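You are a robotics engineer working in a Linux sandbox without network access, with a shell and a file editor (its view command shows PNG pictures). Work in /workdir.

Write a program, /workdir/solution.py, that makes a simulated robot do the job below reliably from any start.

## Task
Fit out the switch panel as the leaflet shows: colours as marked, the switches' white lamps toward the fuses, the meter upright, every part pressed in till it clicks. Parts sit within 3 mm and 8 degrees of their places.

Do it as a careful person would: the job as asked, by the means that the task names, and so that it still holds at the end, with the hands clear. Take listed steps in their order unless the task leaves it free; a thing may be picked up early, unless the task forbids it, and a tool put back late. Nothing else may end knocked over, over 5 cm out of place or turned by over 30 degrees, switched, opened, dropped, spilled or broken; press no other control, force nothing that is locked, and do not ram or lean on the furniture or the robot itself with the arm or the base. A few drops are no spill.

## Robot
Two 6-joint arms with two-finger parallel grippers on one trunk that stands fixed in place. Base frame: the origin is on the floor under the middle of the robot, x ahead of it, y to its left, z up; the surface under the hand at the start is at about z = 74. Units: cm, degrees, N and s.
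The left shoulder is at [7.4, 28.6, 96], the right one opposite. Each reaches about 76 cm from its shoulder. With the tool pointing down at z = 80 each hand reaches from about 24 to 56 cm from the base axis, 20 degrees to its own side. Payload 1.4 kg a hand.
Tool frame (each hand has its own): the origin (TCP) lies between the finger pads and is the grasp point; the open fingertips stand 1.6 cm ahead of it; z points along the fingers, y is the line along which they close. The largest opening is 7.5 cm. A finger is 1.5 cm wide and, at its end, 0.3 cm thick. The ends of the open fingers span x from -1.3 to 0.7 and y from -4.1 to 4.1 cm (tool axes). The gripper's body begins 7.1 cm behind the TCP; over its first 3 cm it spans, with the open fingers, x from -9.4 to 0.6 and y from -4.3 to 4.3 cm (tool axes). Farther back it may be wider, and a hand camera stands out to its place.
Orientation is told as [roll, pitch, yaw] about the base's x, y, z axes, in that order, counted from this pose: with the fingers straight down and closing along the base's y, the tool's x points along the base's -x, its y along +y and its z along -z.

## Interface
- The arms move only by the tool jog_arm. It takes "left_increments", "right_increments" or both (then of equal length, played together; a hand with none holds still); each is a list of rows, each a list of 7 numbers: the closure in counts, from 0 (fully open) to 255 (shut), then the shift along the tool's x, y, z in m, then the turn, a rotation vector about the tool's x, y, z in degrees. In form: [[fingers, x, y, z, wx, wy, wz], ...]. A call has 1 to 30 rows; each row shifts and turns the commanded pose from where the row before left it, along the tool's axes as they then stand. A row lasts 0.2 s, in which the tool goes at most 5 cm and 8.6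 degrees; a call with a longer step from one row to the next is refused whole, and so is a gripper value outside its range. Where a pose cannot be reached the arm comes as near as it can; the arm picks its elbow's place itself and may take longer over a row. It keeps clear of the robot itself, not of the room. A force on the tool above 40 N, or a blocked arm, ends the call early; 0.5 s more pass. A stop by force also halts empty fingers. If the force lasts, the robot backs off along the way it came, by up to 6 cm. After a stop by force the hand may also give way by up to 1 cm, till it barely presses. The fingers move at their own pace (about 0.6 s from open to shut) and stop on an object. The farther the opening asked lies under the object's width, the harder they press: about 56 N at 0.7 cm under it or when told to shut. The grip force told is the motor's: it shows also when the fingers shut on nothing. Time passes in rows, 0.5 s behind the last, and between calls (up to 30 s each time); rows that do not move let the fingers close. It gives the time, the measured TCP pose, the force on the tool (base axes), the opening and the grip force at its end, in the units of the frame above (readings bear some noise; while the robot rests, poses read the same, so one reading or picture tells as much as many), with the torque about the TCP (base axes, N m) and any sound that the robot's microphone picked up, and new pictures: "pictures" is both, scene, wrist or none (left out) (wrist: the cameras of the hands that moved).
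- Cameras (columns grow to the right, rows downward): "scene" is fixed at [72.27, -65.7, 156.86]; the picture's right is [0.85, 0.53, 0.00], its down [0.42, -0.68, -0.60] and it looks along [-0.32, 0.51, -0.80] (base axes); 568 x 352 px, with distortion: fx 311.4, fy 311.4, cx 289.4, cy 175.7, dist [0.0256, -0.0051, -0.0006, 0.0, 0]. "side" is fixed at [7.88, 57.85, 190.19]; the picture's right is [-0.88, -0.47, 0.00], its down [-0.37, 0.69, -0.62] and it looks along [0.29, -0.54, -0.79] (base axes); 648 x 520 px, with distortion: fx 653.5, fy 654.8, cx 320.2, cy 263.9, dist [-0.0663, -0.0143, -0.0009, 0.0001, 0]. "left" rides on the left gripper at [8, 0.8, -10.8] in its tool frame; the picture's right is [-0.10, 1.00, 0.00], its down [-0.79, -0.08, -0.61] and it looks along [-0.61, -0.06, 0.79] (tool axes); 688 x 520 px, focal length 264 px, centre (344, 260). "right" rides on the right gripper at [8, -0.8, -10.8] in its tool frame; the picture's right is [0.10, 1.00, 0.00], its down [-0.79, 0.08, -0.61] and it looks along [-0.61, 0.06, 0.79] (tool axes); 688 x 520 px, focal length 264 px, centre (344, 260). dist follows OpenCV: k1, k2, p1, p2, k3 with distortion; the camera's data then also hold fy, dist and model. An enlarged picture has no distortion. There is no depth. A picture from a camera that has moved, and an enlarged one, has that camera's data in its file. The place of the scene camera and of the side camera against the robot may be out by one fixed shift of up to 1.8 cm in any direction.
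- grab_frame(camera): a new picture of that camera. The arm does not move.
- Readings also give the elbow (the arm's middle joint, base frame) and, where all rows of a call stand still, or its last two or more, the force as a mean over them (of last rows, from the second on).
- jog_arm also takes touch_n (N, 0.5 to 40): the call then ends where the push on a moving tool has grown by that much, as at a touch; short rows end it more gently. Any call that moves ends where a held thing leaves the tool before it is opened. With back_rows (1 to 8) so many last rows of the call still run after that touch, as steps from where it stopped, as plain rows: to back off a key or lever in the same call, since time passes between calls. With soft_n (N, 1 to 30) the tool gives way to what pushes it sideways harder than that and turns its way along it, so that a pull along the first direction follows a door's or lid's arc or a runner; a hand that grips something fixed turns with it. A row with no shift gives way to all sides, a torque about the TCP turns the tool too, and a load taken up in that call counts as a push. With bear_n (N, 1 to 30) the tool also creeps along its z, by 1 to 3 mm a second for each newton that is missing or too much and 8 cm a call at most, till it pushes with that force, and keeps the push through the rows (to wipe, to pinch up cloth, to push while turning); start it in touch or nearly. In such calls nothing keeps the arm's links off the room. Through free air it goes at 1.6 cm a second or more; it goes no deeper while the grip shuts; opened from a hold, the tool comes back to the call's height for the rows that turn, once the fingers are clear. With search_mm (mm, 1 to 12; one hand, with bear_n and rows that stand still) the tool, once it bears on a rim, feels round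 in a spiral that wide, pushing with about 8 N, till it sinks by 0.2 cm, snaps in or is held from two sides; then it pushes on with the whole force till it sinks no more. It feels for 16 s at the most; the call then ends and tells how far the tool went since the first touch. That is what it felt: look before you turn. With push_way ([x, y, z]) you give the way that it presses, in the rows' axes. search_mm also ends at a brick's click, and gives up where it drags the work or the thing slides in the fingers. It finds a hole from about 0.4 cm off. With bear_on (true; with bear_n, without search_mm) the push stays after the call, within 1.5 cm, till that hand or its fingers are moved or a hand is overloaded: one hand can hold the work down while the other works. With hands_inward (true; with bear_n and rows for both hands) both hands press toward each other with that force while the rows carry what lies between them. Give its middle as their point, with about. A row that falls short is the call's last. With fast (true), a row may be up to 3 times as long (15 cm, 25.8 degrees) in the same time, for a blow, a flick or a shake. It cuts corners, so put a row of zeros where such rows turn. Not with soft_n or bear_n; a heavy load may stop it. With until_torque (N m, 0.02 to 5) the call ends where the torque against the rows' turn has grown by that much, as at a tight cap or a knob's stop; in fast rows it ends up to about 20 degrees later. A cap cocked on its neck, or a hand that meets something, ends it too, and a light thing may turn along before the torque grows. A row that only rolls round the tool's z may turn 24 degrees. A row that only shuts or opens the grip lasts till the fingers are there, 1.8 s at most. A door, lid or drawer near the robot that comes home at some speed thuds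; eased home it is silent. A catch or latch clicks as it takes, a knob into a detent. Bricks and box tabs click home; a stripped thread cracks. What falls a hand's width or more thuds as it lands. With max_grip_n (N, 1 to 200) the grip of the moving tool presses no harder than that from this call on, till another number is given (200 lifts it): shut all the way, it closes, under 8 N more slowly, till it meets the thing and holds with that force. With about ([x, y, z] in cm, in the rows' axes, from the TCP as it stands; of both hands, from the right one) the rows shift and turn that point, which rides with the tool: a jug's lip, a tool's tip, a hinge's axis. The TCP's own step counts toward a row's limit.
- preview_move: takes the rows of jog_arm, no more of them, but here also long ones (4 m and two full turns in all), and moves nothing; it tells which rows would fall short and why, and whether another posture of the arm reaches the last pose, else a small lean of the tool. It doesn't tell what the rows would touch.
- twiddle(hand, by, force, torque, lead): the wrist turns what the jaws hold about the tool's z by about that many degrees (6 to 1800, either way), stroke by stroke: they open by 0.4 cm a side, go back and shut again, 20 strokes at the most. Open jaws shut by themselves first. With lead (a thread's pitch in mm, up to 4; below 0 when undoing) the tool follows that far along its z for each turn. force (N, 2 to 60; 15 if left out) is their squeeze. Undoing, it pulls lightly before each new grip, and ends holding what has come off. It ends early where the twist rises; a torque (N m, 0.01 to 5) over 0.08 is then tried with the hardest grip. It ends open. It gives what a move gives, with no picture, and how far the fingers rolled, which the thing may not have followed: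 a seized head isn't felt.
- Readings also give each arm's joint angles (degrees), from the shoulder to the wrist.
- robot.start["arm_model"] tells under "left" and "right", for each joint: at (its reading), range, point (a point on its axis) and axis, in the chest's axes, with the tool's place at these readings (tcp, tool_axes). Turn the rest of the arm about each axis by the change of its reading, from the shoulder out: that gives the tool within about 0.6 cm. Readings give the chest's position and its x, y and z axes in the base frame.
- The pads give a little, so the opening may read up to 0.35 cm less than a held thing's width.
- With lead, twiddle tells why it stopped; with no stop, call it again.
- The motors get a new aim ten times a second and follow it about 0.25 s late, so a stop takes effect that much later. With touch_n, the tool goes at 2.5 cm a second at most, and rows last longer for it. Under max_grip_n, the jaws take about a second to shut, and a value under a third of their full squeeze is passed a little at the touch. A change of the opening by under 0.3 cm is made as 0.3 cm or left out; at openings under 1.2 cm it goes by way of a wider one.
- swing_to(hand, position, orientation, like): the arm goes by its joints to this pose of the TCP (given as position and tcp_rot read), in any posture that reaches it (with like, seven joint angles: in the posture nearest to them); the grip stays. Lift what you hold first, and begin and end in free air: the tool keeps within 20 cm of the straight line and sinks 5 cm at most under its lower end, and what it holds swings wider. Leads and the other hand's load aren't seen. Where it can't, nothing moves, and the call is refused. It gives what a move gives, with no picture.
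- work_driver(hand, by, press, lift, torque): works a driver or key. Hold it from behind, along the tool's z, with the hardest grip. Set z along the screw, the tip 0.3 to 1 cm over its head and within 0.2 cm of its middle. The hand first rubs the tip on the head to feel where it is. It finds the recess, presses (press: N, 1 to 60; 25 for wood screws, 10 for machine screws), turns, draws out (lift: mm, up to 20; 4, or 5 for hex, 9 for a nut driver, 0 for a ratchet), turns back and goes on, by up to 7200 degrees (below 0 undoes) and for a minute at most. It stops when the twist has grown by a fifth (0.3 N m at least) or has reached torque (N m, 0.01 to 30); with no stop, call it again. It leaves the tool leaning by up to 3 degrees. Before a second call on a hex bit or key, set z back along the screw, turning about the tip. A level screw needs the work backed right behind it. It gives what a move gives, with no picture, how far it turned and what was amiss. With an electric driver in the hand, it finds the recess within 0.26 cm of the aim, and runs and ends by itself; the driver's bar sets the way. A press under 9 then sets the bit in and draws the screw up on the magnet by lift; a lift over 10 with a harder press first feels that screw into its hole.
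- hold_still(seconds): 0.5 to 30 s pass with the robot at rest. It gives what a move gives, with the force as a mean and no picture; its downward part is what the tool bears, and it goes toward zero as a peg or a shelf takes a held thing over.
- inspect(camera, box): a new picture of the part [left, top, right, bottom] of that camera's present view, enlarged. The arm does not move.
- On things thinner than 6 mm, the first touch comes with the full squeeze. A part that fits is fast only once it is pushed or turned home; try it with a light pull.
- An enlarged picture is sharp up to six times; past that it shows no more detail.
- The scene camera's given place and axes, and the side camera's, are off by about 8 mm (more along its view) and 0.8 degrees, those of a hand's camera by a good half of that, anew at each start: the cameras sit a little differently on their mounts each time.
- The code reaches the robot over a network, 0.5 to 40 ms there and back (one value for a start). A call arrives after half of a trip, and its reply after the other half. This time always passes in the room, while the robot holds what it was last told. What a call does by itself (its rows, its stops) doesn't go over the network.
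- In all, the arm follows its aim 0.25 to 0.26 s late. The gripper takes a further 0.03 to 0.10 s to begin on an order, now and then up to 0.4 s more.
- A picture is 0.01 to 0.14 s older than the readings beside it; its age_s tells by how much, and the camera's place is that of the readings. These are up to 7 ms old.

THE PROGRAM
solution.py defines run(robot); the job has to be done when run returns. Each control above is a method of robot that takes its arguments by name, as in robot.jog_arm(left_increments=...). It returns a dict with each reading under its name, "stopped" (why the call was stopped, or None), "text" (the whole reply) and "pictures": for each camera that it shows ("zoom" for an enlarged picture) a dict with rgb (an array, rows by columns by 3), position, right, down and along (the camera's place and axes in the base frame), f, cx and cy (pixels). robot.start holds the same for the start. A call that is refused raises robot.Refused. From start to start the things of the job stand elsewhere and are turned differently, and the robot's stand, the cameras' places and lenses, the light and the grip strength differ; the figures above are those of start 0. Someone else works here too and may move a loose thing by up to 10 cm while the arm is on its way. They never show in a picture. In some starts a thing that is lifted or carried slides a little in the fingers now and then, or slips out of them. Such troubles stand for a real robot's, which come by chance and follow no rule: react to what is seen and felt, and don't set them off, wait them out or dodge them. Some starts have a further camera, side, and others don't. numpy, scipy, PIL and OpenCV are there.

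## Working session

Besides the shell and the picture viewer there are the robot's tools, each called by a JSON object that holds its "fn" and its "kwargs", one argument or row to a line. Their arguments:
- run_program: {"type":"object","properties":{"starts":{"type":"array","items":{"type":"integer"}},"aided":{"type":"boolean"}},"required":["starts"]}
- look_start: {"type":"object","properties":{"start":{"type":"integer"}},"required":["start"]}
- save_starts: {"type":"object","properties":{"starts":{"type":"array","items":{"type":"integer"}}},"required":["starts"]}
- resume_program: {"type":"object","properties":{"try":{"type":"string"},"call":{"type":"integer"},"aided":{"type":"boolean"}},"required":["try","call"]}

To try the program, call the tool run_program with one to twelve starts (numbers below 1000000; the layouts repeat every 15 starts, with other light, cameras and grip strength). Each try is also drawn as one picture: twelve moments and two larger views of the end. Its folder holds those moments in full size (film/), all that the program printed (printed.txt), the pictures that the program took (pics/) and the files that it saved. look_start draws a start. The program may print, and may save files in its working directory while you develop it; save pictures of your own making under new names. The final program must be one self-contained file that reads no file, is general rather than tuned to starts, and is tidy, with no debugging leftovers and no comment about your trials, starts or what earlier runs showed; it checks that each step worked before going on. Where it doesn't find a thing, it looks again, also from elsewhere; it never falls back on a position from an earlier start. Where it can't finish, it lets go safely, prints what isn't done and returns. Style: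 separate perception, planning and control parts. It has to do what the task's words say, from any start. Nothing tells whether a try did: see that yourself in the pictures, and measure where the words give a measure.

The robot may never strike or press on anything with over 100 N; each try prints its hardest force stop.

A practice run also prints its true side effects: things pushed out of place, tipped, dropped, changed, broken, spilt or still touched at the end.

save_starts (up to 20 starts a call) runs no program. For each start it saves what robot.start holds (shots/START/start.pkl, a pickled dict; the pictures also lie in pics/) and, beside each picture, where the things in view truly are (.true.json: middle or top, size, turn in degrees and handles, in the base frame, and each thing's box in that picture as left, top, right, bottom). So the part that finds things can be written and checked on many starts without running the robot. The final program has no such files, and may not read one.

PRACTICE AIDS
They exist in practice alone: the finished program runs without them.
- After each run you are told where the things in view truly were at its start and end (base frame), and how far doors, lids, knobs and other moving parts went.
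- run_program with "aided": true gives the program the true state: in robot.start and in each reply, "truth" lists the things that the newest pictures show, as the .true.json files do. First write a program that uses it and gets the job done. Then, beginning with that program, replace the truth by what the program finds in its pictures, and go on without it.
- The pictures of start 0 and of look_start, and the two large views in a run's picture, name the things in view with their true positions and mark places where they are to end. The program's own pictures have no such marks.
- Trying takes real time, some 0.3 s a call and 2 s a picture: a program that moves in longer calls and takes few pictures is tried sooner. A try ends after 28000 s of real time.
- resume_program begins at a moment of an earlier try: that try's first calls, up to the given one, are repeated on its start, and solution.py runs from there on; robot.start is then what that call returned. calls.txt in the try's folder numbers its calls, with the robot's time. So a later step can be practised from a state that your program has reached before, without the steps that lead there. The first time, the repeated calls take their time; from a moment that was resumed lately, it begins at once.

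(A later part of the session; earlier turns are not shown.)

```bash
cd /workdir && ls runs/ | tail -20 && ls runs/023_start0 | head -80 && cat runs/023_start0/log.txt | cut -c1-260 | head -200
```

```text
021_start12
021_start13
021_start2
021_start3
021_start5
021_start6
021_start7
021_start8
021_start9
022_start0
022_start11
022_start12
022_start3
022_start4
022_start5
022_start7
022_start9
023_start0
023_start11
023_start7
calls.txt
f000.jpg
f000.pkl
f001.jpg
f001.pkl
f002.jpg
f002.pkl
f003.jpg
f003.pkl
f004.jpg
f004.pkl
f005.jpg
f006.jpg
f006.pkl
f007.jpg
f007.pkl
f008.jpg
f008.pkl
f009.jpg
f010.jpg
f010.pkl
f011.jpg
f011.pkl
f012.jpg
f012.pkl
f013.jpg
f013.pkl
f014.jpg
f014.pkl
f015.jpg
f015.pkl
f016.jpg
f016.pkl
f017.jpg
f017.pkl
f018.jpg
f018.pkl
f019.jpg
f019.pkl
f020.jpg
f020.pkl
f021.jpg
f021.pkl
f022.jpg
f022.pkl
f023.jpg
f023.pkl
f024.jpg
f024.pkl
f025.jpg
f026.jpg
f027.jpg
f027.pkl
f028.jpg
f029.jpg
f030.jpg
f030.pkl
f031.jpg
f032.jpg
f032.pkl
f033.jpg
f033.pkl
f034.jpg
f034.pkl
f035.jpg
f035.pkl
f036.jpg
f036.pkl
f037.jpg
f037.pkl
f038.jpg
f038.pkl
f039.jpg
f039.pkl
f040.jpg
f041.jpg
f042.jpg
f042.pkl
f043.jpg
f044.jpg
   TEXT ["left joints allow a turn about the tool's z of: [120.0, -120.0]"] None
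   TEXT ["right joints allow a turn about the tool's z of: [120.0, -120.0]"] None
   TEXT ["left joints allow a turn about the tool's z of: [40.0, -200.0]"] None
   TEXT ["left joints allow a turn about the tool's z of: [40.0, -200.0]"] None
   f0 recognise green switch su0.68 sh0.95 in1.0 [48.6  27.47 74.81] 0.5s
   f1 recognise yellow switch su0.71 sh0.87 in1.0 [37.44 19.38 74.91] 2.1s
   f2 recognise red switch su0.65 sh0.97 in1.0 [63.43 -0.13 74.87] 3.6s
   f3 recognise orange fuse su0.66 sh0.96 in1.0 [ 58.85 -14.57  74.29] 0.5s
   f4 recognise fuse cover su0.60 sh0.97 in1.0 [64.47 18.63 74.11] 3.1s
   f5 recognise none ['volt meter'] [70.98  3.39 74.6 ] 0.6s
   TEXT ["left joints allow a turn about the tool's z of: [120.0, -120.0]"] None
   TEXT ["right joints allow a turn about the tool's z of: [190.0, -50.0]"] None
   f6 recognise master key su0.78 sh0.91 in1.0 [ 52.66 -29.95  75.53] 2.2s
   f7 recognise blue fuse su0.65 sh0.83 in1.0 [ 46.66 -32.3   74.2 ] 1.4s
   f8 recognise red fuse su0.68 sh0.98 in1.0 [ 65.   -45.69  74.28] 0.6s
   f9 recognise none ['volt meter'] [ 23.25 -48.79  74.6 ] 0.6s
   f10 recognise power outlet su0.79 sh0.97 in1.0 [ 46.05 -45.92  73.96] 3.3s
   f11 recognise volt meter su0.65 sh1.00 in0.7 [ 35.37 -38.61  73.84] 0.8s
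   TEXT ["right joints allow a turn about the tool's z of: [10.0, -230.0]"] None
   TEXT ["right joints allow a turn about the tool's z of: [10.0, -230.0]"] None
   f12 recognise blue switch su0.30 sh1.00 in1.0 [34.03 -0.2  74.97] 0.9s
   TEXT ["right joints allow a turn about the tool's z of: [120.0, -120.0]"] None
   TEXT ["left joints allow a turn about the tool's z of: [50.0, -180.0]"] None
   TEXT ["left joints allow a turn about the tool's z of: [230.0, -10.0]"] None
   TEXT ["left joints allow a turn about the tool's z of: [230.0, -10.0]"] None
   TEXT ["left joints allow a turn about the tool's z of: [120.0, -120.0]"] None
   TEXT ["right joints allow a turn about the tool's z of: [30.0, -210.0]"] None
   f13 recognise yellow fuse su0.53 sh0.98 in1.0 [ 29.22 -27.58  74.3 ] 0.9s
found 12 [36] 76.84023642539978
   TEXT ["right joints allow a turn about the tool's z of: [50.0, -180.0]"] None
   f14 track yellow fuse su0.40 sh0.94 in1.0 [-0.09 -0.09  0.68 -0.09 -0.08  0.1 ] 0.2s
[93s c38 r84] carry yellow fuse turn right w1.88 lean2>3 at[ 29.08 -27.58] to[ 35.87 -29.02] tip[0.   0.16 1.31]
   TEXT ["right joints allow a turn about the tool's z of: [50.0, -180.0]"] None
   TEXT ["right joints allow a turn about the tool's z of: [80.0, -170.0]"] None
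   f15 track yellow fuse su0.66 sh0.78 in1.0 [ 1.12 -0.67 -1.27  0.04  0.08 -0.04] 0.2s
   TEXT ["right joints allow a turn about the tool's z of: [80.0, -170.0]"] None
   TEXT ["right joints allow a turn about the tool's z of: [80.0, -170.0]"] None
   TEXT ["right joints allow a turn about the tool's z of: [80.0, -170.0]"] None
   -> reach miss [ 0.15  0.   -0.01]
   f16 track yellow fuse su0.54 sh0.81 in1.0 [-0.42 -0.06 -0.5   0.01  0.07 -0.06] 0.2s
   TEXT ["right joints allow a turn about the tool's z of: [80.0, -170.0]"] None
   TEXT ["right joints allow a turn about the tool's z of: [80.0, -170.0]"] None
   TEXT ["right joints allow a turn about the tool's z of: [80.0, -170.0]"] None
   f17 held_finding yellow fuse su0.62 sh1.00 in0.8 [-0.46 -0.42 -0.04  0.01  0.03 -0.05] 0.1s
   -> picked open1.79 vs plan [-0.02 -0.4  -0.42  0.01 -0.    0.03]
[119s c50 r101] put_down 
   TEXT ["right joints allow a turn about the tool's z of: [50.0, -190.0]"] None
   f18 held_finding yellow fuse su0.39 sh0.97 in0.8 [-0.3  -0.12 -0.24  0.    0.01 -0.01] 0.1s
   TEXT ["right joints allow a turn about the tool's z of: [50.0, -190.0]"] None
   TEXT ["right joints allow a turn about the tool's z of: [50.0, -190.0]"] None
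   TEXT ["right joints allow a turn about the tool's z of: [50.0, -190.0]"] None
   TEXT ["right joints allow a turn about the tool's z of: [50.0, -190.0]"] None
   TEXT ["right joints allow a turn about the tool's z of: [50.0, -190.0]"] None
   f19 track yellow fuse su0.73 sh0.64 in1.0 [-0.33 -0.04 -1.02  0.12 -0.06  0.04] 0.2s
   f20 recognise yellow fuse su0.72 sh1.00 in1.0 [ 36.06 -29.01  74.3 ] 1.0s
[139s c60 r118] carry yellow fuse fit right w1.88 lean33>57 at[ 36.06 -29.01] to[ 51.62 -11.21] tip[ 0.   -0.08  1.49]
   TEXT ["right joints allow a turn about the tool's z of: [50.0, -190.0]"] None
   TEXT ["right joints allow a turn about the tool's z of: [200.0, -40.0]"] None
   TEXT ["right joints allow a turn about the tool's z of: [210.0, -40.0]"] None
   f21 track yellow fuse su0.76 sh0.69 in1.0 [ 0.86  0.71  0.74 -0.06  0.03 -0.08] 0.2s
   TEXT ["right joints allow a turn about the tool's z of: [200.0, -40.0]"] None
   TEXT ["right joints allow a turn about the tool's z of: [200.0, -40.0]"] None
   TEXT ["right joints allow a turn about the tool's z of: [200.0, -40.0]"] None
   -> reach miss [ 0.04  0.08 -0.02]
   f22 track yellow fuse su0.75 sh0.66 in1.0 [ 1.27 -0.22  0.67 -0.01  0.01  0.01] 0.2s
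   TEXT ["right joints allow a turn about the tool's z of: [200.0, -40.0]"] None
   TEXT ["right joints allow a turn about the tool's z of: [200.0, -40.0]"] None
   TEXT ["right joints allow a turn about the tool's z of: [200.0, -40.0]"] None
   f23 held_finding yellow fuse su0.75 sh1.00 in0.9 [ 2.19  0.67  0.44 -0.02 -0.01 -0.  ] 0.1s
   -> picked open1.79 vs plan [-0.74 -2.3   0.32  0.12 -0.02 -0.02]
[170s c73 r137] insert 
   TEXT ["right joints allow a turn about the tool's z of: [100.0, -140.0]"] None
   TEXT ["right joints allow a turn about the tool's z of: [100.0, -140.0]"] None
   f24 held_finding yellow fuse su-0.19 sh0.42 in0.9 [ 0.51  0.05  0.16  0.01  0.07 -0.01] 0.4s
   f25 panel [-0.07 -0.11 -0.2   0.07 -0.01 -0.07]
   TEXT ["right joints allow a turn about the tool's z of: [90.0, -140.0]"] None
   TEXT ["right joints allow a turn about the tool's z of: [90.0, -140.0]"] None
   -> reach miss [ 0.    0.09 -0.  ]
   TEXT ["right joints allow a turn about the tool's z of: [90.0, -140.0]"] None
   TEXT ["right joints allow a turn about the tool's z of: [100.0, -140.0]"] None
   -> enter [1. 1.] depth0.64 rel[-0.54  0.52  0.08  0.07  0.05 -0.71] lean54
   TEXT ["right joints allow a turn about the tool's z of: [100.0, -140.0]"] None
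   TEXT ["right joints allow a turn about the tool's z of: [100.0, -140.0]"] None
   TEXT ["right joints allow a turn about the tool's z of: [100.0, -140.0]"] None
   TEXT ["right joints allow a turn about the tool's z of: [70.0, -170.0]"] None
   f26 panel [-0.23 -0.1   0.16 -0.01 -0.05 -0.07]
   f27 plugged_finding yellow fuse su0.65 sh1.00 in0.7 [ 0.58 -4.41  0.73  0.03 -0.05  0.1 ] 0.3s
[209s c87 r176] press yellow fuse
   TEXT ["right joints allow a turn about the tool's z of: [70.0, -170.0]"] None
   TEXT ["right joints allow a turn about the tool's z of: [20.0, -60.0]"] None
   f28 panel [-0.09  0.18  0.08 -0.14  0.03 -0.05]
   TEXT ["right joints allow a turn about the tool's z of: [20.0, -60.0]"] None
   TEXT ["right joints allow a turn about the tool's z of: [20.0, -60.0]"] None
   TEXT ["right joints allow a turn about the tool's z of: [20.0, -60.0]"] None
   -> reach miss [ 0.1  -0.03  0.09]
   TEXT ["right joints allow a turn about the tool's z of: [20.0, -70.0]"] None
     push 3 tip[-0.11  0.13  0.02] z79.91 bend[-0.03  0.79  0.77 -0.54  0.68  0.18] F[1.5, 0.3, 3.5]
   TEXT ["right joints allow a turn about the tool's z of: [20.0, -80.0]"] None
     push 6 tip[-0.11  0.11 -0.03] z79.86 bend[-0.01  1.83  1.18 -0.21  1.49  0.14] F[0.1, -0.7, 6.1]
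   TEXT ["right joints allow a turn about the tool's z of: [20.0, -210.0]"] None
     push 9 tip[-0.12  0.   -0.09] z79.76 bend[-0.01  3.16  1.07  0.45  2.01  0.02] F[2.0, 1.0, 8.9]
   TEXT ["right joints allow a turn about the tool's z of: [20.0, -210.0]", 'heard: snap'] None
     push 12 tip[-0.14 -0.01 -0.09] z79.70 bend[-0.02  4.12  1.74  0.46  2.83 -0.01] F[-1.7, -0.2, 10.4]
   TEXT ["right joints allow a turn about the tool's z of: [20.0, -210.0]"] None
     push 15 tip[-0.13 -0.02 -0.17] z79.62 bend[ 0.02  4.99  2.39  0.61  3.73 -0.04] F[-3.0, -0.3, 13.6]
   TEXT ["right joints allow a turn about the tool's z of: [20.0, -210.0]"] None
     push 18 tip[-0.09 -0.06 -0.18] z79.61 bend[ 0.11  6.07  2.77  0.98  4.65 -0.06] F[-1.2, -0.7, 16.5]
   TEXT ["right joints allow a turn about the tool's z of: [20.0, -210.0]"] None
     push 21 tip[-0.13 -0.04 -0.21] z79.57 bend[0.05 7.01 3.42 1.05 5.45 0.01] F[-4.5, -1.0, 17.8]
   TEXT ["right joints allow a turn about the tool's z of: [20.0, -210.0]"] None
     push 24 tip[-0.12  0.02 -0.23] z79.56 bend[ 0.03  8.03  3.93  1.34  6.38 -0.02] F[-3.9, -0.8, 22.3]
   TEXT ["right joints allow a turn about the tool's z of: [20.0, -210.0]"] None
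     push 27 tip[-0.3  -0.02 -0.37] z79.42 bend[-0.    9.03  4.2   1.45  7.2  -0.05] F[-0.9, 0.1, 25.1]
   TEXT ["right joints allow a turn about the tool's z of: [20.0, -210.0]"] None
     push 30 tip[-0.41  0.   -0.78] z79.00 bend[-0.08  9.54  4.78  1.72  8.02 -0.08] F[-0.1, 0.5, 26.4]
   TEXT ["right joints allow a turn about the tool's z of: [20.0, -80.0]", 'stops so far: 1', 'stopped in row 6 (right hand): the arm was blocked (hand on something outside); the commanded pose is now the measured one'] stopped in row 6 (right hand): the arm w
SETBACK stopped in row 6 (right hand): the arm was blocked (hand on something outside); the commanded pose is now the measured one
   TEXT ["right joints allow a turn about the tool's z of: [20.0, -60.0]", 'stops so far: 1'] None
   TEXT ["right joints allow a turn about the tool's z of: [20.0, -70.0]", 'stops so far: 1'] None
   f29 panel [-0.07 -0.07  0.02  0.09  0.03 -0.05]
   f30 plugged_finding yellow fuse su0.63 sh1.00 in0.5 [-0.76 -0.56  1.16  0.02  0.   -0.15] 0.3s
[256s c110 r214] press yellow fuse
   TEXT ["right joints allow a turn about the tool's z of: [20.0, -70.0]", 'stops so far: 1'] None
   TEXT ["right joints allow a turn about the tool's z of: [20.0, -60.0]", 'stops so far: 1'] None
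   f31 panel [-0.03  0.16 -0.06 -0.06  0.02 -0.04]
   TEXT ["right joints allow a turn about the tool's z of: [20.0, -60.0]", 'stops so far: 1'] None
   TEXT ["right joints allow a turn about the tool's z of: [20.0, -60.0]", 'stops so far: 1'] None
   TEXT ["right joints allow a turn about the tool's z of: [20.0, -60.0]", 'stops so far: 1'] None
   -> reach miss [-0.09 -0.05 -0.07]
   TEXT ["right joints allow a turn about the tool's z of: [20.0, -70.0]", 'stops so far: 1'] None
     push 3 tip[0.1  0.13 0.  ] z79.66 bend[-0.01  1.06  0.22  0.42  0.55  0.12] F[-2.0, -1.2, 1.8]
   TEXT ["right joints allow a turn about the tool's z of: [20.0, -80.0]", 'stops so far: 1'] None
     push 6 tip[ 0.14  0.1  -0.03] z79.63 bend[0.01 2.1  0.69 0.74 1.3  0.1 ] F[1.7, 0.6, 5.6]
   TEXT ["right joints allow a turn about the tool's z of: [20.0, -210.0]", 'stops so far: 1'] None
     push 9 tip[ 0.14  0.12 -0.03] z79.63 bend[0.01 3.1  1.28 0.88 2.21 0.07] F[2.2, 2.2, 9.5]
   TEXT ["right joints allow a turn about the tool's z of: [20.0, -210.0]", 'stops so far: 1'] None
     push 12 tip[ 0.14  0.13 -0.04] z79.62 bend[-0.    4.14  1.76  1.12  3.04  0.04] F[-0.7, -0.8, 11.2]
   TEXT ["right joints allow a turn about the tool's z of: [20.0, -210.0]", 'stops so far: 1'] None
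     push 15 tip[ 0.02  0.21 -0.08] z79.57 bend[-0.12  5.11  2.31  1.12  3.92 -0.09] F[-4.8, -1.1, 13.8]
   TEXT ["right joints allow a turn about the tool's z of: [20.0, -210.0]", 'stops so far: 1'] None
     push 18 tip[ 0.11  0.19 -0.08] z79.58 bend[-0.06  6.16  2.83  1.5   4.76 -0.02] F[0.2, 0.4, 16.5]
   TEXT ["right joints allow a turn about the tool's z of: [20.0, -210.0]", 'stops so far: 1'] None
     push 21 tip[ 0.06  0.2  -0.1 ] z79.56 bend[-0.07  7.23  3.23  1.7   5.68 -0.15] F[2.0, 0.9, 19.8]
   TEXT ["right joints allow a turn about the tool's z of: [20.0, -210.0]", 'stops so far: 1'] None
     push 24 tip[-0.04  0.08 -0.23] z79.42 bend[ 0.06  8.04  3.88  1.58  6.58 -0.08] F[1.7, 0.2, 22.5]
   TEXT ["right joints allow a turn about the tool's z of: [20.0, -210.0]", 'stops so far: 1'] None
     push 27 tip[-0.1   0.13 -0.25] z79.40 bend[ 0.    8.93  4.62  1.51  7.49 -0.1 ] F[-0.5, 0.3, 25.4]
   TEXT ["right joints allow a turn about the tool's z of: [20.0, -210.0]", 'stops so far: 1'] None
     push 30 tip[-0.03  0.05 -0.36] z79.29 bend[ 0.1   9.74  5.33  1.7   8.31 -0.13] F[4.3, 1.3, 28.9]
   TEXT ["right joints allow a turn about the tool's z of: [20.0, -70.0]", 'stops so far: 2', 'stopped in row 6 (right hand): the arm was blocked (hand on something outside); the commanded pose is now the measured one'] stopped in row 6 (right hand): the arm w
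SETBACK stopped in row 6 (right hand): the arm was blocked (hand on something outside); the commanded pose is now the measured one
   TEXT ["right joints allow a turn about the tool's z of: [20.0, -50.0]", 'stops so far: 2'] None
   TEXT ["right joints allow a turn about the tool's z of: [40.0, -190.0]", 'stops so far: 2'] None
   f32 track blue fuse su0.60 sh1.00 in1.0 [-0.38 -0.04  0.68 -0.05  0.01 -0.11] 0.2s
[302s c133 r252] drag blue fuse right [ 46.6  -31.12  74.41] [-19.   0.   0.] lean0
   TEXT ["right joints allow a turn about the tool's z of: [40.0, -190.0]", 'stops so far: 2'] None
   TEXT ["right joints allow a turn about the tool's z of: [20.0, -220.0]", 'stops so far: 2'] None
   f33 track blue fuse su0.52 sh1.00 in0.7 [0.12 0.38 0.54 0.14 0.06 0.07] 0.2s
   TEXT ["right joints allow a turn about the tool's z of: [20.0, -220.0]", 'stops so far: 2'] None
   TEXT ["right joints allow a turn about the tool's z of: [20.0, -220.0]", 'stops so far: 2'] None
   TEXT ["right joints allow a turn about the tool's z of: [20.0, -220.0]", 'stops so far: 2'] None
   -> reach miss [-0.01  0.08  0.02]
   TEXT ["right joints allow a turn about the tool's z of: [20.0, -220.0]", 'stops so far: 2'] None
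   TEXT ["right joints allow a turn about the tool's z of: [20.0, -220.0]", 'stops so far: 2'] None
   TEXT ["right joints allow a turn about the tool's z of: [30.0, -220.0]", 'stops so far: 2'] None
   TEXT ["right joints allow a turn about the tool's z of: [30.0, -220.0]", 'stops so far: 2'] None
   TEXT ["right joints allow a turn about the tool's z of: [30.0, -220.0]", 'stops so far: 2'] None
   TEXT ["right joints allow a turn about the tool's z of: [30.0, -220.0]", 'stops so far: 2'] None
   f34 track blue fuse su-0.18 sh0.42 in1.0 [-0.72  2.53  0.04 -0.3  -0.04  0.45] 0.2s
   f35 recognise blue fuse su0.59 sh1.00 in1.0 [ 27.77 -31.38  74.28] 1.0s
[342s c148 r283] carry blue fuse fit right w1.88 lean34>57 at[ 27.77 -31.38] to[51.62 -7.15] tip[ 0.   -0.08  1.49]
   TEXT ["right joints allow a turn about the tool's z of: [30.0, -220.0]", 'stops so far: 2'] None
   TEXT ["right joints allow a turn about the tool's z of: [180.0, -70.0]", 'stops so far: 2'] None
   TEXT ["right joints allow a turn about the tool's z of: [180.0, -60.0]", 'stops so far: 2'] None
   f36 track blue fuse su0.71 sh0.96 in1.0 [ 0.61  0.24  0.52 -0.04  0.03 -0.02] 0.2s
   TEXT ["right joints allow a turn about the tool's z of: [180.0, -60.0]", 'stops so far: 2'] None
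   TEXT ["right joints allow a turn about the tool's z of: [180.0, -60.0]", 'stops so far: 2'] None
   -> reach miss [ 0.04  0.09 -0.02]
   f37 track blue fuse su0.69 sh0.98 in1.0 [ 0.56  0.35  1.97  0.02  0.02 -0.04] 0.3s
   TEXT ["right joints allow a turn about the tool's z of: [180.0, -60.0]", 'stops so far: 2'] None
   TEXT ["right joints allow a turn about the tool's z of: [180.0, -60.0]", 'stops so far: 2'] None
   TEXT ["right joints allow a turn about the tool's z of: [180.0, -60.0]", 'stops so far: 2'] None
   f38 held_finding blue fuse su0.67 sh1.00 in0.9 [ 2.26  1.41  0.31 -0.04 -0.03 -0.05] 0.1s
   -> picked open1.79 vs plan [-1.03 -2.48  1.01  0.16 -0.02  0.13]
[371s c160 r302] insert 
   TEXT ["right joints allow a turn about the tool's z of: [100.0, -140.0]", 'stops so far: 2'] None
   TEXT ["right joints allow a turn about the tool's z of: [100.0, -140.0]", 'stops so far: 2'] None
   f39 held_finding blue fuse su-0.20 sh0.70 in0.9 [ 0.78 -0.02  0.28  0.    0.04 -0.  ] 0.4s
   f40 panel [-0.08 -0.12 -0.15  0.07 -0.07 -0.07]
   TEXT ["right joints allow a turn about the tool's z of: [90.0, -150.0]", 'stops so far: 2'] None
   -> reach miss [-0.07  0.04  0.05]
   TEXT ["right joints allow a turn about the tool's z of: [90.0, -140.0]", 'stops so far: 2'] None
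   TEXT ["right joints allow a turn about the tool's z of: [100.0, -140.0]", 'stops so far: 2'] None
   -> enter [1. 1.] depth0.54 rel[-0.37  0.38 -0.26 -0.1   0.02 -0.62] lean54
   TEXT ["right joints allow a turn about the tool's z of: [90.0, -140.0]", 'stops so far: 2'] None
   TEXT ["right joints allow a turn about the tool's z of: [90.0, -140.0]", 'stops so far: 2'] None
   TEXT ["right joints allow a turn about the tool's z of: [90.0, -140.0]", 'stops so far: 2'] None
   TEXT ["right joints allow a turn about the tool's z of: [120.0, -110.0]", 'stops so far: 2'] None
   f41 panel [-0.09 -0.    0.07  0.05  0.05 -0.06]
   f42 plugged_finding blue fuse su0.51 sh1.00 in0.9 [-5.34  1.41 -1.95  0.03 -0.03  0.35] 0.3s
```

```bash
cd /workdir && cat src/a_geometry.py src/b_kinematics.py src/c_models.py
```

```text
"""Fits out the switch panel: fuses, fuse cover, switches, volt meter, power outlet, master key.

Units are cm, degrees and N. Poses are 4x4 matrices; most helpers also take stacks of them.
The file has these parts: geometry, the arms' kinematics, models of the things, perception,
planning, control, and the job itself.
"""
import copy
import itertools

import cv2
import numpy as np
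from scipy.linalg import block_diag
from scipy.ndimage import gaussian_filter1d
from scipy.optimize import least_squares
from scipy.spatial import ConvexHull
from scipy.spatial.transform import Rotation

# =============================================================================================
# Geometry
# =============================================================================================

EX, EY, EZ = np.eye(3)


def unit(v):
    v = np.asarray(v, float)
    return v / np.maximum(np.linalg.norm(v, axis=-1, keepdims=True), 1e-12)


def rot(vector):
    """Rotation matrices of rotation vectors in degrees."""
    v = np.radians(np.asarray(vector, float))
    angle = np.linalg.norm(v, axis=-1)[..., None, None]
    k = np.cross(np.eye(3), unit(v)[..., None, :])
    return np.eye(3) + np.sin(angle) * k + (1 - np.cos(angle)) * (k @ k)


def rotvec(matrix):
    return np.degrees(Rotation.from_matrix(matrix).as_rotvec())


def pose(rotation=np.eye(3), position=(0, 0, 0)):
    rotation, position = np.asarray(rotation, float), np.asarray(position, float)
    out = np.zeros(np.broadcast_shapes(rotation.shape[:-2], position.shape[:-1]) + (4, 4))
    out[..., :3, :3], out[..., :3, 3], out[..., 3, 3] = rotation, position, 1
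    return out


def shift(position):
    return pose(position=position)


def turn(axis, angle):
    return pose(rot(np.asarray(angle, float)[..., None] * axis))


def inv(T):
    back = np.swapaxes(T[..., :3, :3], -1, -2)
    return pose(back, -(back @ T[..., :3, 3:])[..., 0])


def apply(T, points):
    """Points (n, 3), or one point, carried by the pose or by each pose of a stack."""
    points = np.asarray(points, float)
    if points.ndim == 1:
        return T[..., :3, :3] @ points + T[..., :3, 3]
    return points @ np.swapaxes(T[..., :3, :3], -1, -2) + T[..., None, :3, 3]


def nudge(twist):
    """Pose of a rotation vector and a shift, six numbers in all."""
    twist = np.asarray(twist, float)
    return pose(rot(twist[..., :3]), twist[..., 3:])


def twist_of(T):
    return np.concatenate([rotvec(T[..., :3, :3]), T[..., :3, 3]], axis=-1)


def about(point, T):
    """The motion T, carried out about a point."""
    return shift(point) @ T @ shift(-np.asarray(point, float))


def angle_between(a, b):
    return np.degrees(np.arccos(np.clip(np.sum(unit(a) * unit(b), axis=-1), -1, 1)))


def align(a, b):
    """Smallest rotation that takes direction a to direction b."""
    axis = np.cross(a, b)
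    if np.linalg.norm(axis) < 1e-9 and np.ndim(axis) == 1:
        axis = np.cross(a, EX if abs(unit(a)[0]) < 0.9 else EY)
    return rot(unit(axis) * angle_between(a, b)[..., None])


def heading(v):
    return np.degrees(np.arctan2(v[..., 1], v[..., 0]))


def ramp(value, low, high):
    """0 at low, 1 at high, and constant beyond them."""
    return np.clip((value - low) / (high - low), 0, 1)


def corners(low, high):
    return np.array(list(itertools.product(*zip(low, high))), float)
# =============================================================================================
# Kinematics
# =============================================================================================

HANDS = ("left", "right")
SIDE = {"left": 1.0, "right": -1.0}
TOOL_DOWN = np.diag([-1.0, 1.0, -1.0])

# Six joints a side, both sides counted alike: azimuth, shoulder, elbow, wrist pitch, yaw, roll.
JOINT_AXES = np.array([EZ, EY, EY, EY, -EZ, EX])
JOINT_ORIGINS = np.array([[0, 0, 0], [2, 0, 0], [0, 0, 26.4], [24.5, 0, 6], [7.4, 0, 0], [0, 0, 0]])
JOINT_ZERO = np.array([0, 0, 90, 0, 0, 0.0])
JOINT_LOW = np.array([-148, -88, 25, -88, -88, -118.0])      # the elbow is kept bent
JOINT_HIGH = np.array([148, 118, 175, 88, 88, 118.0])
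STRAIGHT_ELBOW = np.degrees(np.arctan2(6, 24.5))
FLANGE = pose(rot([0, 90, 0]), [16.63, 0, -4.4])
LINK_MASSES = ((1, [0, 0, 13], 1.47), (2, [12, 0, 5.4], 0.98), (3, [6, 0, 2.5], 0.47),
               (4, [3.5, 0, 0], 0.4), (5, [7.6, 0, -0.9], 0.75))
GIVE = np.array([0, 0.05, 0.05, 0.35, 0.4, 0.4])          # degrees a N m, behind the encoders


def links(q):
    """Frames of the six links and of the tool, from the arm's foot."""
    q = np.asarray(q, float) - JOINT_ZERO
    frames, T = [], np.eye(4)
    for j in range(6):
        T = T @ pose(rot(q[..., j, None] * JOINT_AXES[j]), JOINT_ORIGINS[j])
        frames.append(T)
    return frames + [T @ FLANGE]


def solve_joints(T):
    """Joint angles, elbow up, for tool poses from the arm's foot; NaN where out of reach."""
    wrist = T @ inv(FLANGE)
    centre = wrist[..., :3, 3]
    azimuth = heading(centre)
    R = rot(-azimuth[..., None] * EZ) @ wrist[..., :3, :3]
    yaw = np.arcsin(np.clip(-R[..., 1, 0], -1, 1))
    pitch = np.arctan2(-R[..., 2, 0], R[..., 0, 0])
    roll = np.arctan2(-R[..., 1, 2], R[..., 1, 1])
    out = np.hypot(centre[..., 0], centre[..., 1]) - 2 - 7.4 * np.cos(pitch)
    up = centre[..., 2] + 7.4 * np.sin(pitch)
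    upper, fore = 26.4, np.hypot(24.5, 6)
    cosine = (out ** 2 + up ** 2 - upper ** 2 - fore ** 2) / (2 * upper * fore)
    bend = np.arccos(np.where(np.abs(cosine) <= 1, cosine, np.nan))
    shoulder = np.degrees(np.arctan2(out, up)
                          - np.arctan2(fore * np.sin(bend), upper + fore * np.cos(bend)))
    elbow = np.degrees(bend) + STRAIGHT_ELBOW
    return np.stack([azimuth, shoulder, elbow, np.degrees(pitch) - shoulder - elbow + 90,
                     np.degrees(yaw), np.degrees(roll)], axis=-1)


def jacobian(frames, point):
    """Turn and shift (rad, cm) of a point that rides on the tool, for a radian of each joint."""
    axes = np.stack([frames[j][..., :3, :3] @ JOINT_AXES[j] for j in range(6)], axis=-2)
    arms = np.stack([point - frames[j][..., :3, 3] for j in range(6)], axis=-2)
    return np.swapaxes(np.concatenate([axes, np.cross(axes, arms)], axis=-1), -1, -2)


def gravity_torque(q):
    frames = links(q)
    torque = np.zeros(np.shape(q))
    for link, centre, mass in LINK_MASSES:
        lift = jacobian(frames, apply(frames[link], centre))[..., 5, :link + 1]
        torque[..., :link + 1] -= 0.0981 * mass * lift
    return torque


def joint_margin(q):
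    """Degrees left to the nearest joint limit; -1 if unreachable."""
    return np.nan_to_num(np.minimum(q - JOINT_LOW, JOINT_HIGH - q).min(axis=-1), nan=-1)


def reading_pose(reply, hand):
    rotation = Rotation.from_euler("xyz", reply[hand + "_tcp_rot"], degrees=True).as_matrix()
    return pose(rotation @ TOOL_DOWN, reply[hand + "_position"])


def camera_pose(picture):
    axes = np.array([picture["right"], picture["down"], picture["along"]], float).T
    return pose(Rotation.from_matrix(axes).as_matrix(), picture["position"])


class Chain:
    """One arm: where its readings say it is, and where it truly is once calibrated."""

    # Spread of the unknowns: the foot's pose, the joints' zeros, the camera's pose on the hand.
    SPREAD = np.array([0.4, 1.2, 0.5] + [1.0] * 3 + [0.5, 1, 1, 3, 2, 3] + [0.4] * 3 + [0.5] * 3)

    def __init__(self, start, hand):
        self.hand = hand
        points = np.array(start["arm_model"][hand]["point"])
        chest = np.round(start["chest position"], 1)
        self.foot = shift(chest + [points[0, 0], points[0, 1], points[1, 2]])
        self.given_mount = inv(reading_pose(start, hand)) @ camera_pose(start["pictures"][hand])
        self.fingertips = []        # pairs of a point on the tool and its ray in the camera
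        self.set_errors(np.zeros(18))

    def set_errors(self, errors):
        self.errors = errors
        self.base = self.foot @ nudge(errors[:6])
        self.zeros = errors[6:12]
        self.mount = self.given_mount @ nudge(errors[12:])

    def read_joints(self, reply):
        """The joint readings, refined by the tool's position, which is told more finely."""
        q = np.array(reply[self.hand + "_joint angles"], float)[[0, 1, 3, 4, 5, 6]]
        q[4] -= 90
        if self.hand == "left":
            q *= [-1, 1, 1, 1, -1, -1]
        frames = links(q)
        J = np.radians(jacobian(frames, frames[-1][:3, 3])[3:])
        miss = np.array(reply[self.hand + "_position"]) - apply(self.foot, frames[-1][:3, 3])
        return q + J.T @ np.linalg.solve(J @ J.T + 0.1 * np.eye(3), miss)

    def nominal(self, q):
        """The tool's pose as the robot itself reckons it."""
        return self.foot @ links(q)[-1]

    def frames(self, q):
        return [self.base @ T for T in links(q + self.zeros + GIVE * gravity_torque(q))]

    def tool(self, q):
        return self.frames(q)[-1]

    def joints_for(self, T):
        q = solve_joints(inv(self.base) @ T) - self.zeros
        return q - GIVE * gravity_torque(q)
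# =============================================================================================
# Models of the things
# =============================================================================================


class Prism:
    """A convex outline drawn up from one height to another. Without thickness it is a print."""

    def __init__(self, colour, outline, bottom, top, bevel=0.0):
        self.colour, self.bottom, self.top, self.bevel = colour, bottom, top, bevel
        self.outline = np.asarray(outline, float)
        self.flat = bottom == top
        ring = np.c_[self.outline, np.zeros(len(outline))]
        self.vertices = np.r_[ring + bottom * EZ, ring + top * EZ]
        self.sides = unit(np.cross(np.roll(ring, -1, axis=0) - ring, EZ))
        self.planes = np.r_[np.c_[self.sides, -np.sum(self.sides * ring, axis=1)],
                            [[0, 0, -1, bottom], [0, 0, 1, -top]]]

    def edges(self):
        """The ends of each edge's core line, and the normals of the faces that meet there."""
        count = len(self.sides)
        before = np.roll(self.sides, 1, axis=0)
        inward = (self.sides + before) / (1 + np.sum(self.sides * before, axis=1, keepdims=True))
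        low = self.vertices[:count] - self.bevel * (inward - EZ)
        high = self.vertices[count:] - self.bevel * (inward + EZ)
        for i in range(count):
            j = (i + 1) % count
            if self.flat:
                yield high[i], high[j], self.sides[i] + 1e3 * EZ, self.sides[i] - 1e3 * EZ
            else:
                yield high[i], high[j], self.sides[i], EZ
                yield low[i], low[j], self.sides[i], -EZ
                yield low[i], high[i], self.sides[i], before[i]


def block(colour, width, depth, bottom, top, at=(0, 0), bevel=0.0):
    outline = np.array([[-1, -1], [1, -1], [1, 1], [-1, 1]]) * [width / 2, depth / 2]
    return Prism(colour, outline + at, bottom, top, bevel)


def disc(colour, diameter, bottom, top, at=(0, 0), bevel=0.0):
    angles = np.radians(np.arange(0, 360, 9))
    outline = diameter / 2 * np.c_[np.cos(angles), np.sin(angles)]
    return Prism(colour, outline + at, bottom, top, bevel)


def frame(colour, width, depth, wall, bottom, top):
    return ([block(colour, width, wall, bottom, top, (0, s * (depth - wall) / 2)) for s in (-1, 1)]
            + [block(colour, wall, depth, bottom, top, (s * (width - wall) / 2, 0)) for s in (-1, 1)])


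class Shape:
    """A stack of prisms, with points spread along its edges for fitting it to pictures."""

    def __init__(self, prisms, spacing=0.16):
        self.prisms = prisms
        self.solids = [prism for prism in prisms if not prism.flat]
        self.vertices = np.concatenate([prism.vertices for prism in self.solids])
        self.low, self.high = self.vertices.min(axis=0), self.vertices.max(axis=0)
        self.centre = (self.low + self.high) / 2
        self.radius = np.linalg.norm(self.vertices - self.centre, axis=1).max()
        rows = []
        for number, prism in enumerate(prisms):
            for start, end, first, second in prism.edges():
                length = np.linalg.norm(end - start)
                count = int(np.clip(length / spacing, 1, 24))
                for part in (np.arange(count) + 1) / (count + 1):
                    rows.append([*start + part * (end - start), *unit(end - start), *first, *second,
                                 prism.bevel, number])
        rows = np.array(rows)
        self.core, self.along, self.first, self.second = np.split(rows[:, :12], 4, axis=1)
        self.bevel, self.owner = rows[:, 12], rows[:, 13].astype(int)
        self.colour = np.array([prism.colour for prism in prisms])[self.owner]
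        self.printed = np.array([prism.flat for prism in prisms])[self.owner]


def ray_entry(planes, eye, points, grown=0.0):
    """Share of the way from the eye to each point at which a convex body is met; inf if never."""
    start = planes[:, :3] @ eye + planes[:, 3] - grown
    slope = (points - eye) @ planes[:, :3].T
    slope[np.abs(slope) < 1e-9] = 1e-9
    share = -start / slope
    near = np.where(slope < 0, share, 0).max(axis=1, initial=0)
    far = np.where(slope > 0, share, np.inf).min(axis=1)
    return np.where(near < far, near, np.inf)


def moved_planes(T, planes):
    normals = planes[:, :3] @ T[:3, :3].T
    return np.c_[normals, planes[:, 3] - normals @ T[:3, 3]]


def hull_planes(points):
    return np.unique(np.round(ConvexHull(points).equations, 5), axis=0)


def rest_pose(shape, down):
    """The shape on a level top, centred over the origin, on its stable face nearest to down."""
    planes = hull_planes(shape.vertices)
    face = planes[np.argmax(planes[:, :3] @ unit(down))]
    T = pose(align(face[:3], -EZ), [0, 0, -face[3]])
    return shift(-apply(T, shape.centre) * [1, 1, 0]) @ T
```

```bash
cd /workdir && cat src/d_catalogue.py src/h_control.py
```

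```text
# The panel's frame: origin in the middle of its face, x along it, y toward the fuses, z up.
# A part's frame: origin in the middle of the end that goes in first, axes as the panel's.

TABLE = 74.0
PANEL_HEIGHT = 3.8
RAIL_HEIGHT = 0.95
COLUMNS = (-10.5, -6.5, -2.5, 1.5)
SWITCH_COLOURS = ("yellow", "blue", "green", "red")
FUSE_COLOURS = ("orange", "red", "blue", "yellow")
SWITCH_ROW, FUSE_ROW = -2.0, 4.0
COVER_AT, METER_AT, OUTLET_AT, KEY_AT = (-4.5, FUSE_ROW), (8.8, 3.6), (10.6, -2.0), (5.8, -2.0)


def panel_shape():
    arc = np.radians(np.arange(0, 91, 30))
    outline = [0.57 * np.c_[np.cos(arc + k * np.pi / 2), np.sin(arc + k * np.pi / 2)]
               + np.multiply(signs, [12.92, 6.22])
               for k, signs in enumerate([(1, 1), (-1, 1), (-1, -1), (1, -1)])]
    prisms = [Prism("black", np.concatenate(outline), 0.18 - PANEL_HEIGHT, 0),
              block("hole", 15.4, 1.4, 0, RAIL_HEIGHT, COVER_AT),
              block("hole", 1.245, 0.845, 0, 0, KEY_AT), block("hole", 4.445, 2.445, 0, 0, METER_AT),
              disc("hole", 2.845, 0, 0, OUTLET_AT)]
    for x, switch, fuse in zip(COLUMNS, SWITCH_COLOURS, FUSE_COLOURS):
        prisms += [block("hole", 2.045, 3.645, 0, 0, (x, SWITCH_ROW)),
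                   block("hole", 1.945, 0.545, RAIL_HEIGHT, RAIL_HEIGHT, (x, FUSE_ROW)),
                   block(switch, 2.43, 0.43, 0.02, 0.02, (x, -4.6)),
                   block(fuse, 0.84, 0.84, 0.02, 0.02, (x - 0.9, 2.0))]
    return Shape(prisms, spacing=0.25)


def fuse_shape(colour):
    blades = [block("metal", 0.53, 0.05, 0, 0.675, (x, 0)) for x in (-0.465, 0.465)]
    return Shape([block(colour, 1.88, 0.51, 0.675, 1.9, bevel=0.06)] + blades, spacing=0.09)


def switch_shape(colour):
    return Shape([block(colour, 2.0, 3.58, 0, 2.0, bevel=0.11),
                  block("black", 2.4, 4.2, 1.98, 2.31, bevel=0.1),
                  block(colour, 1.95, 3.36, 2.3, 3.5, bevel=0.2),
                  block("white", 1.17, 0.83, 3.51, 3.51, (0, 0.93))])


def meter_shape():
    scale = [block(colour, 1.24, 0.45, 2.83, 2.83, (x, 0.65))
             for colour, x in (("red", -1.24), ("yellow", 0), ("green", 1.24))]
    return Shape([block("black", 4.4, 2.4, 0, 1.8, bevel=0.11),
                  block("black", 5.0, 3.0, 1.8, 2.8, bevel=0.12),
                  block("white", 4.45, 2.44, 2.82, 2.82)] + scale)


PANEL = panel_shape()
COVER = Shape(frame("white", 16.08, 2.13, 0.29, 0, 0.45) + frame("white", 16.0, 2.05, 0.28, 2.35, 2.38))
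OUTLET = Shape([disc("black", 2.8, 0, 1.94, bevel=0.1), disc("black", 3.6, 1.94, 3.0),
                disc("metal", 2.39, 3.0, 3.0), disc("black", 1.95, 3.01, 3.01)])
KEY = Shape([block("red", 2.95, 0.66, 1.92, 3.79, bevel=0.17), disc("red", 2.0, 1.6, 1.92),
             block("red", 1.17, 0.77, 0, 1.6, bevel=0.08)])
WOODEN_BLOCK = Shape([block("timber", 19.0, 5.0, 0, 1.7), block("hole", 1.3, 0.9, 1.7, 1.7, (7, 0))]
                     + [block("hole", 2.0, 0.6, 1.7, 1.7, (x, 0)) for x in (-7, -3.5, 0, 3.5)], 0.25)

LEAFLET = Shape([Prism("white", [[-9.65, 0], [9.65, 0], [0, 26.5]], -21, 21)], spacing=0.8)


class Kind:
    """A part: its shape, how it may lie, and where and how it goes into the panel.

    rests are the directions that may point down; on the first few, steady, it may be set down.
    jaws are its axes along which it can be gripped, and turns the turns that leave it alike.
    It starts to go in at the height mouth, is home depth lower, and its fit is plug wide.
    """

    def __init__(self, name, shape, at, mouth, depth, plug, rests, steady, jaws, turns=(0, 180),
                 solids=None, squeeze=30, over=False):
        self.name, self.shape, self.colour = name, shape, shape.prisms[0].colour
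        self.colours = {self.colour, "white"} if name == "volt meter" else {self.colour}
        self.mouth, self.depth, self.plug = shift([*at, mouth]), depth, np.array(plug)
        self.seat = self.mouth @ shift(-depth * EZ)
        self.rests = [rest_pose(shape, down) for down in rests]
        self.steady = self.rests[:steady]
        self.jaws, self.turns = jaws, turn(EZ, np.array(turns))
        self.marked = len(turns) == 1
        self.flat = np.min(shape.high - shape.low) < 1
        self.solids, self.squeeze = solids or shape.solids, squeeze
        self.over = over        # it goes over a rail instead of into a hole
        self.hull = hull_planes(shape.vertices)
        self.corners = shape.vertices[ConvexHull(shape.vertices).vertices]
        self.skin = np.r_[self.corners, shape.core[::len(shape.core) // 40]]

    def nearest_turn(self, T, expected):
        """Of the poses in which the part looks as in T, the one nearest to the expected one."""
        choices = T @ self.turns
        return choices[np.argmax(np.einsum("kij,ij->k", choices[:, :3, :3], expected[:3, :3]))]


FUSES = [Kind(colour + " fuse", fuse_shape(colour), (x, FUSE_ROW), RAIL_HEIGHT, 0.8, (1.9, 0.5),
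              [EY, EX, EZ], 1, (EX, EY)) for colour, x in zip(FUSE_COLOURS, COLUMNS)]
FUSE_COVER = Kind("fuse cover", COVER, COVER_AT, RAIL_HEIGHT, RAIL_HEIGHT, (15.4, 1.4),
                  [-EZ, EY, EZ], 2, (EY, EZ), solids=[block("white", 16.0, 2.06, 0, 2.38)],
                  squeeze=15, over=True)
SWITCHES = [Kind(colour + " switch", switch_shape(colour), (x, SWITCH_ROW), 0, 1.98, (2.0, 3.6),
                 [-EZ, (1, 0, -0.1), (-1, 0, -0.1), (0, 1, -0.15), (0, -1, -0.15), EZ], 3,
                 (EX, EY, EZ), turns=(0,)) for colour, x in zip(SWITCH_COLOURS, COLUMNS)]
VOLT_METER = Kind("volt meter", meter_shape(), METER_AT, 0, 1.8, (4.4, 2.4),
                  [-EZ, (0, 1, -0.15), (0, -1, -0.15), (1, 0, -0.15), (-1, 0, -0.15), EZ], 3,
                  (EX, EY, EZ), turns=(0,))
POWER_OUTLET = Kind("power outlet", OUTLET, OUTLET_AT, 0, 1.94, (2.8, 2.8),
                    [-EZ, (0, 1, -0.2), EZ], 2, (EX,), turns=range(0, 360, 20))
MASTER_KEY = Kind("master key", KEY, KEY_AT, 0, 1.6, (1.2, 0.8),
                  [(0, 1, 0.35), (0, 1, -0.35), EX, EZ, -EZ], 1, (EX, EY))
PARTS = [*FUSES, FUSE_COVER, *SWITCHES, VOLT_METER, POWER_OUTLET, MASTER_KEY]   # the leaflet's order


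# The hand, in the tool's frame. A finger's outline as x, z, and its thickness at each z.
FINGER_OUTLINE = np.array([[0.6, -7.1], [0.6, 1.58], [-0.48, 1.58], [-1.65, 0], [-3.3, -2], [-5, -4],
                           [-9.4, -5.6], [-9.4, -7.1]])
FINGER_THICKNESS = ([-7.1, -5.5, -3.5, -1.5, 0, 1.58], [2.35, 2.35, 1.45, 0.75, 0.42, 0.28])
PALM = corners([-9.4, -4.6, -10.1], [0.6, 4.6, -5.6])
TIP = np.array([0.06, 0, 1.58])
WIDEST = 7.5


def finger_points(outline, opening):
    """Points on the inner and outer faces of the two fingers."""
    x, z = outline.T
    thickness = np.interp(z, *FINGER_THICKNESS)
    return [np.concatenate([np.c_[x, side * (opening / 2 + share * thickness), z] for share in (0, 1)])
            for side in (-1, 1)]


def hand_blinds(tool, opening):
    """The fingers and the palm as convex bodies."""
    tips = finger_points(np.r_[FINGER_OUTLINE[1:6], [[0.6, -4]]], opening)
    roots = finger_points(np.r_[FINGER_OUTLINE[[0, 5, 6, 7]], [[0.6, -4]]], opening)
    return [moved_planes(tool, hull_planes(points)) for points in tips + roots + [PALM]]


def dense_outline():
    points = []
    for start, end in zip(FINGER_OUTLINE[:-1], FINGER_OUTLINE[1:]):
        share = 0.0
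        while share < 1:
            points.append(start + share * (end - start))
            share += np.interp(points[-1][1], [-5, 0], [1.6, 0.45]) / np.linalg.norm(end - start)
    return np.array(points + [[-0.3, 0.5], [-0.8, -0.7], [-1.3, -2], [-2, -3.5]])


def doubted(balls):
    """Balls that allow for more doubt the farther they lie from the fingertips."""
    distance = np.linalg.norm((balls[:, :3] - TIP)[:, ::2], axis=1)
    return np.c_[balls[:, :3], balls[:, 3] + 0.04 * np.maximum(distance - 0.6, 0)]


FINGER_BALLS = doubted(np.array([[*point, 0] for points in finger_points(dense_outline(), 0)
                                 for point in points]))
HAND_BALLS = doubted(np.array(
    [[x, y, -8.6, 1.7] for x in (-8.2, -5.7, -3.2, -0.7) for y in (-3.4, -1.1, 1.1, 3.4)]
    + [[-4.4, 0, z, 3.3] for z in (-12, -14.5, -17, -19.5)]
    + [[x, 0, -12.3, 1.0] for x in (0, 2, 4, 6)]
    + [[*point, 0.3] for point in apply(pose(rot(-37.6 * EY), [8.7, 0, -11.8]),
                                        corners([-1, -1.9, -1], [1, 1.9, 1]))]))
LINK_BALLS = {1: [[0, 0, z, 4.5] for z in (8, 14, 20, 26)],
              2: [[x, 0, 6, 4.2] for x in (0, 6, 12, 18, 24.5)],
              3: [[3.5, 0, 0, 4], [7.4, 0, 0, 3.8], [7.4, 0, 4, 3.6], [7.4, 0, 7, 3.6]]}


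def hand_balls(opening):
    """The hand as points with radii, at one opening or at each of several."""
    sides = np.r_[np.repeat([-0.5, 0.5], len(FINGER_BALLS) // 2), np.zeros(len(HAND_BALLS))]
    return np.r_[FINGER_BALLS, HAND_BALLS] + np.multiply.outer(opening, np.outer(sides, [0, 1, 0, 0]))


def carried(T, balls):
    balls = np.asarray(balls, float)
    points = apply(T, balls[..., :3])
    return np.concatenate([points, np.broadcast_to(balls[..., 3:], points.shape[:-1] + (1,))], -1)


def link_balls(frames):
    return np.concatenate([carried(frames[link], balls) for link, balls in LINK_BALLS.items()], -2)
# =============================================================================================
# Control: one arm
# =============================================================================================

FRICTION_LAG = np.array([0.35, 1.15, 0.45, 0.75, 0.55, 0.5])     # degrees a joint trails its aim
SAG = np.array([0, 0, 0.3, 0, 0, 0])                             # degrees it settles below its aim
SHAKE = 2 * FRICTION_LAG * [1, 1, -1, -1, 1, 1]
YIELD = np.array([0.01, 0.033, 0.033, 0.35, 0.4, 0.4])           # degrees a N m of a push, unread
NO_FORCE = np.zeros(3)


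class Setback(Exception):
    """A step did not work out."""


class Arm:
    """Drives one arm in joint space, and keeps track of what it has been told.

    The joints are soft: an aim beyond a contact is a force, and a shake frees them of friction.
    """

    def __init__(self, robot, hand, pair):
        self.robot, self.hand, self.pair = robot, hand, pair
        self.chain = Chain(robot.start, hand)
        self.wood = WOOD
        self.closure = 0
        self.grip = None
        self.clicks = 0
        self.note(robot.start)
        self.aim = self.q

    def note(self, reply):
        self.reply = reply
        self.q = self.chain.read_joints(reply)
        self.opening = reply[self.hand + "_opening"]

    @property
    def tool(self):
        return self.chain.tool(self.q)

    def reset_aim(self):
        """Makes the last joint readings the robot's aim, whatever it was before."""
        self.aim = np.clip(self.q, JOINT_LOW - 1, JOINT_HIGH + 1)
        T = self.chain.nominal(self.aim)
        angles = Rotation.from_matrix(T[:3, :3] @ TOOL_DOWN).as_euler("xyz", degrees=True)
        try:
            self.note(self.robot.swing_to(hand=self.hand, position=T[:3, 3].tolist(),
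                                          orientation=angles.tolist(),
                                          like=list(self.reply[self.hand + "_joint angles"])))
        except self.robot.Refused as refusal:
            print(f"The {self.hand} arm keeps its aim: {refusal}")

    def play(self, aims, **options):
        """Runs through joint aims, one a row."""
        if not np.all(np.isfinite(aims)):
            raise Setback("a pose is out of reach")
        for first in range(0, len(aims), 30):
            chunk = np.array(aims[first:first + 30])
            poses = self.chain.nominal(np.r_[[self.aim], chunk])
            rows = [[int(self.closure), *(step[3:] / 100).tolist(), *step[:3].tolist()]
                    for step in twist_of(inv(poses[:-1]) @ poses[1:])]
            reply = self.robot.jog_arm(**{self.hand + "_increments": rows}, **options)
            self.note(reply)
            self.aim = chunk[-1]
            self.clicks += "click" in reply["text"]
            if reply["stopped"] or "out of reach" in reply["text"]:
                for arm in self.pair.values():
                    arm.note(reply)
                    arm.reset_aim()
                raise Setback(reply["stopped"] or "a pose is out of reach")

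    def paced(self, waypoints, step):
        """Aims along straight legs in joint space, at most step cm and 2 step degrees apart."""
        if not np.all(np.isfinite(waypoints)):
            raise Setback("a pose is out of reach")
        legs = zip([self.aim] + list(waypoints), waypoints)
        path = np.concatenate([[self.aim]] + [np.linspace(a, b, 61)[1:] for a, b in legs])
        poses = self.chain.nominal(path)
        moves = twist_of(inv(poses[:-1]) @ poses[1:])
        effort = np.r_[0, np.cumsum(np.maximum(np.linalg.norm(moves[:, :3], axis=1) / 2,
                                               np.linalg.norm(moves[:, 3:], axis=1)) / step + 1e-9)]
        count = int(effort[-1]) + 2
        weights = np.minimum(np.minimum(np.arange(count), np.arange(count)[::-1]) + 1, 2)
        marks = np.cumsum(weights) / weights.sum() * effort[-1]
        return list(np.stack([np.interp(marks, effort, joint) for joint in path.T], axis=1))

    def move(self, waypoints, settle=True, step=3.8):
        """Goes through joint angles in free air."""
        aims = self.paced([q - SAG for q in waypoints], step)
        self.play(aims + [aims[-1] + (-1) ** i * (1 - i / 12) * SHAKE for i in range(13 * settle)])

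    def aim_for(self, T, force=NO_FORCE, point=None):
        """The aim at which the tool, standing at T, pushes with this force at a point."""
        q = self.chain.joints_for(T)
        load = torques(self.chain, q, T[:3, 3] if point is None else point, force)
        return q + load * (1 / STIFFNESS + YIELD) - SAG

    def pushing_tool(self, force, point):
        """The tool's pose while it pushes so."""
        return self.chain.tool(self.q - YIELD * torques(self.chain, self.q, point, force))

    def glide(self, legs, shake=0.5, rest=6):
        """Goes slowly through pairs of an aim and a number of rows, under a shake that dies away."""
        aims = [self.aim]
        for aim, rows in legs:
            aims += list(np.linspace(aims[-1], aim, rows + 1)[1:])
        shakes = np.r_[np.full(len(aims) - 1, shake), np.linspace(shake, 0, rest + 1)[1:]]
        aims = aims[1:] + [aims[-1]] * rest
        self.play([aim + (-1) ** i * size * SHAKE for i, (aim, size) in enumerate(zip(aims, shakes))])

    def slide_to(self, T, force=NO_FORCE, point=None, pace=0.4):
        """Takes the tool along a straight line, and ends pushing with a force."""
        start = self.chain.tool(self.aim + SAG)
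        change = np.r_[rotvec(T[:3, :3] @ start[:3, :3].T), T[:3, 3] - start[:3, 3]]
        rows = int(max(np.linalg.norm(change[3:]) / pace, np.linalg.norm(change[:3]) / 3)) + 3
        between = [about(start[:3, 3], nudge(change * k / rows)) @ start for k in range(1, rows)]
        aims = [self.aim_for(tool) for tool in between]
        legs = [(aim, 1) for aim in aims if np.all(np.isfinite(aim))]
        self.glide(legs + [(self.aim_for(T), rows - len(legs)), (self.aim_for(T, force, point), 3)])

    def reach(self, T, tolerance=0.1):
        """Slides the tool to a pose in free air, and makes up for what the readings say it misses."""
        self.slide_to(T)
        for _ in range(2):
            miss = self.chain.joints_for(T) - self.q
            if np.linalg.norm(apply(self.tool, TIP) - apply(T, TIP)) < tolerance:
                break
            self.glide([(self.aim + 0.7 * np.clip(miss, -FRICTION_LAG, FRICTION_LAG), 2)], shake=0.8, rest=8)

    def set_opening(self, opening, **options):
        self.closure = round(255 * np.clip(1 - opening / WIDEST, 0, 1))
        self.play([self.aim] * 3, **options)

    def view(self, picture):
        lens = np.array([[picture["f"], 0, picture["cx"] - 0.5], [0, picture["f"], picture["cy"] - 0.5],
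                         [0, 0, 1]])
        tool = self.tool
        return View(np.asarray(picture["rgb"]), lens, tool @ self.chain.mount, self.wood,
                    hand_blinds(tool, self.opening))

    def framing(self):
        """The geometry of the camera's whole view from here, without taking a picture."""
        return self.view(self.robot.start["pictures"][self.hand])

    def look(self):
        return self.view(self.robot.grab_frame(camera=self.hand)["pictures"][self.hand])

    def look_at(self, points, border=8):
        """An enlarged view of these points."""
        whole = self.framing()
        pixels = np.clip(whole.project(points), 0, whole.size)
        middle = (pixels.min(axis=0) + pixels.max(axis=0)) / 2
        zoom = np.clip(np.min(whole.size / (np.ptp(pixels, axis=0) + 2 * border)), 1.05, 6)
        half = whole.size / zoom / 2
        middle = np.clip(middle, half, whole.size - half)
        box = np.r_[np.ceil(middle - half), np.floor(middle + half)].astype(int).tolist()
        return self.view(self.robot.inspect(camera=self.hand, box=box)["pictures"]["zoom"])
```

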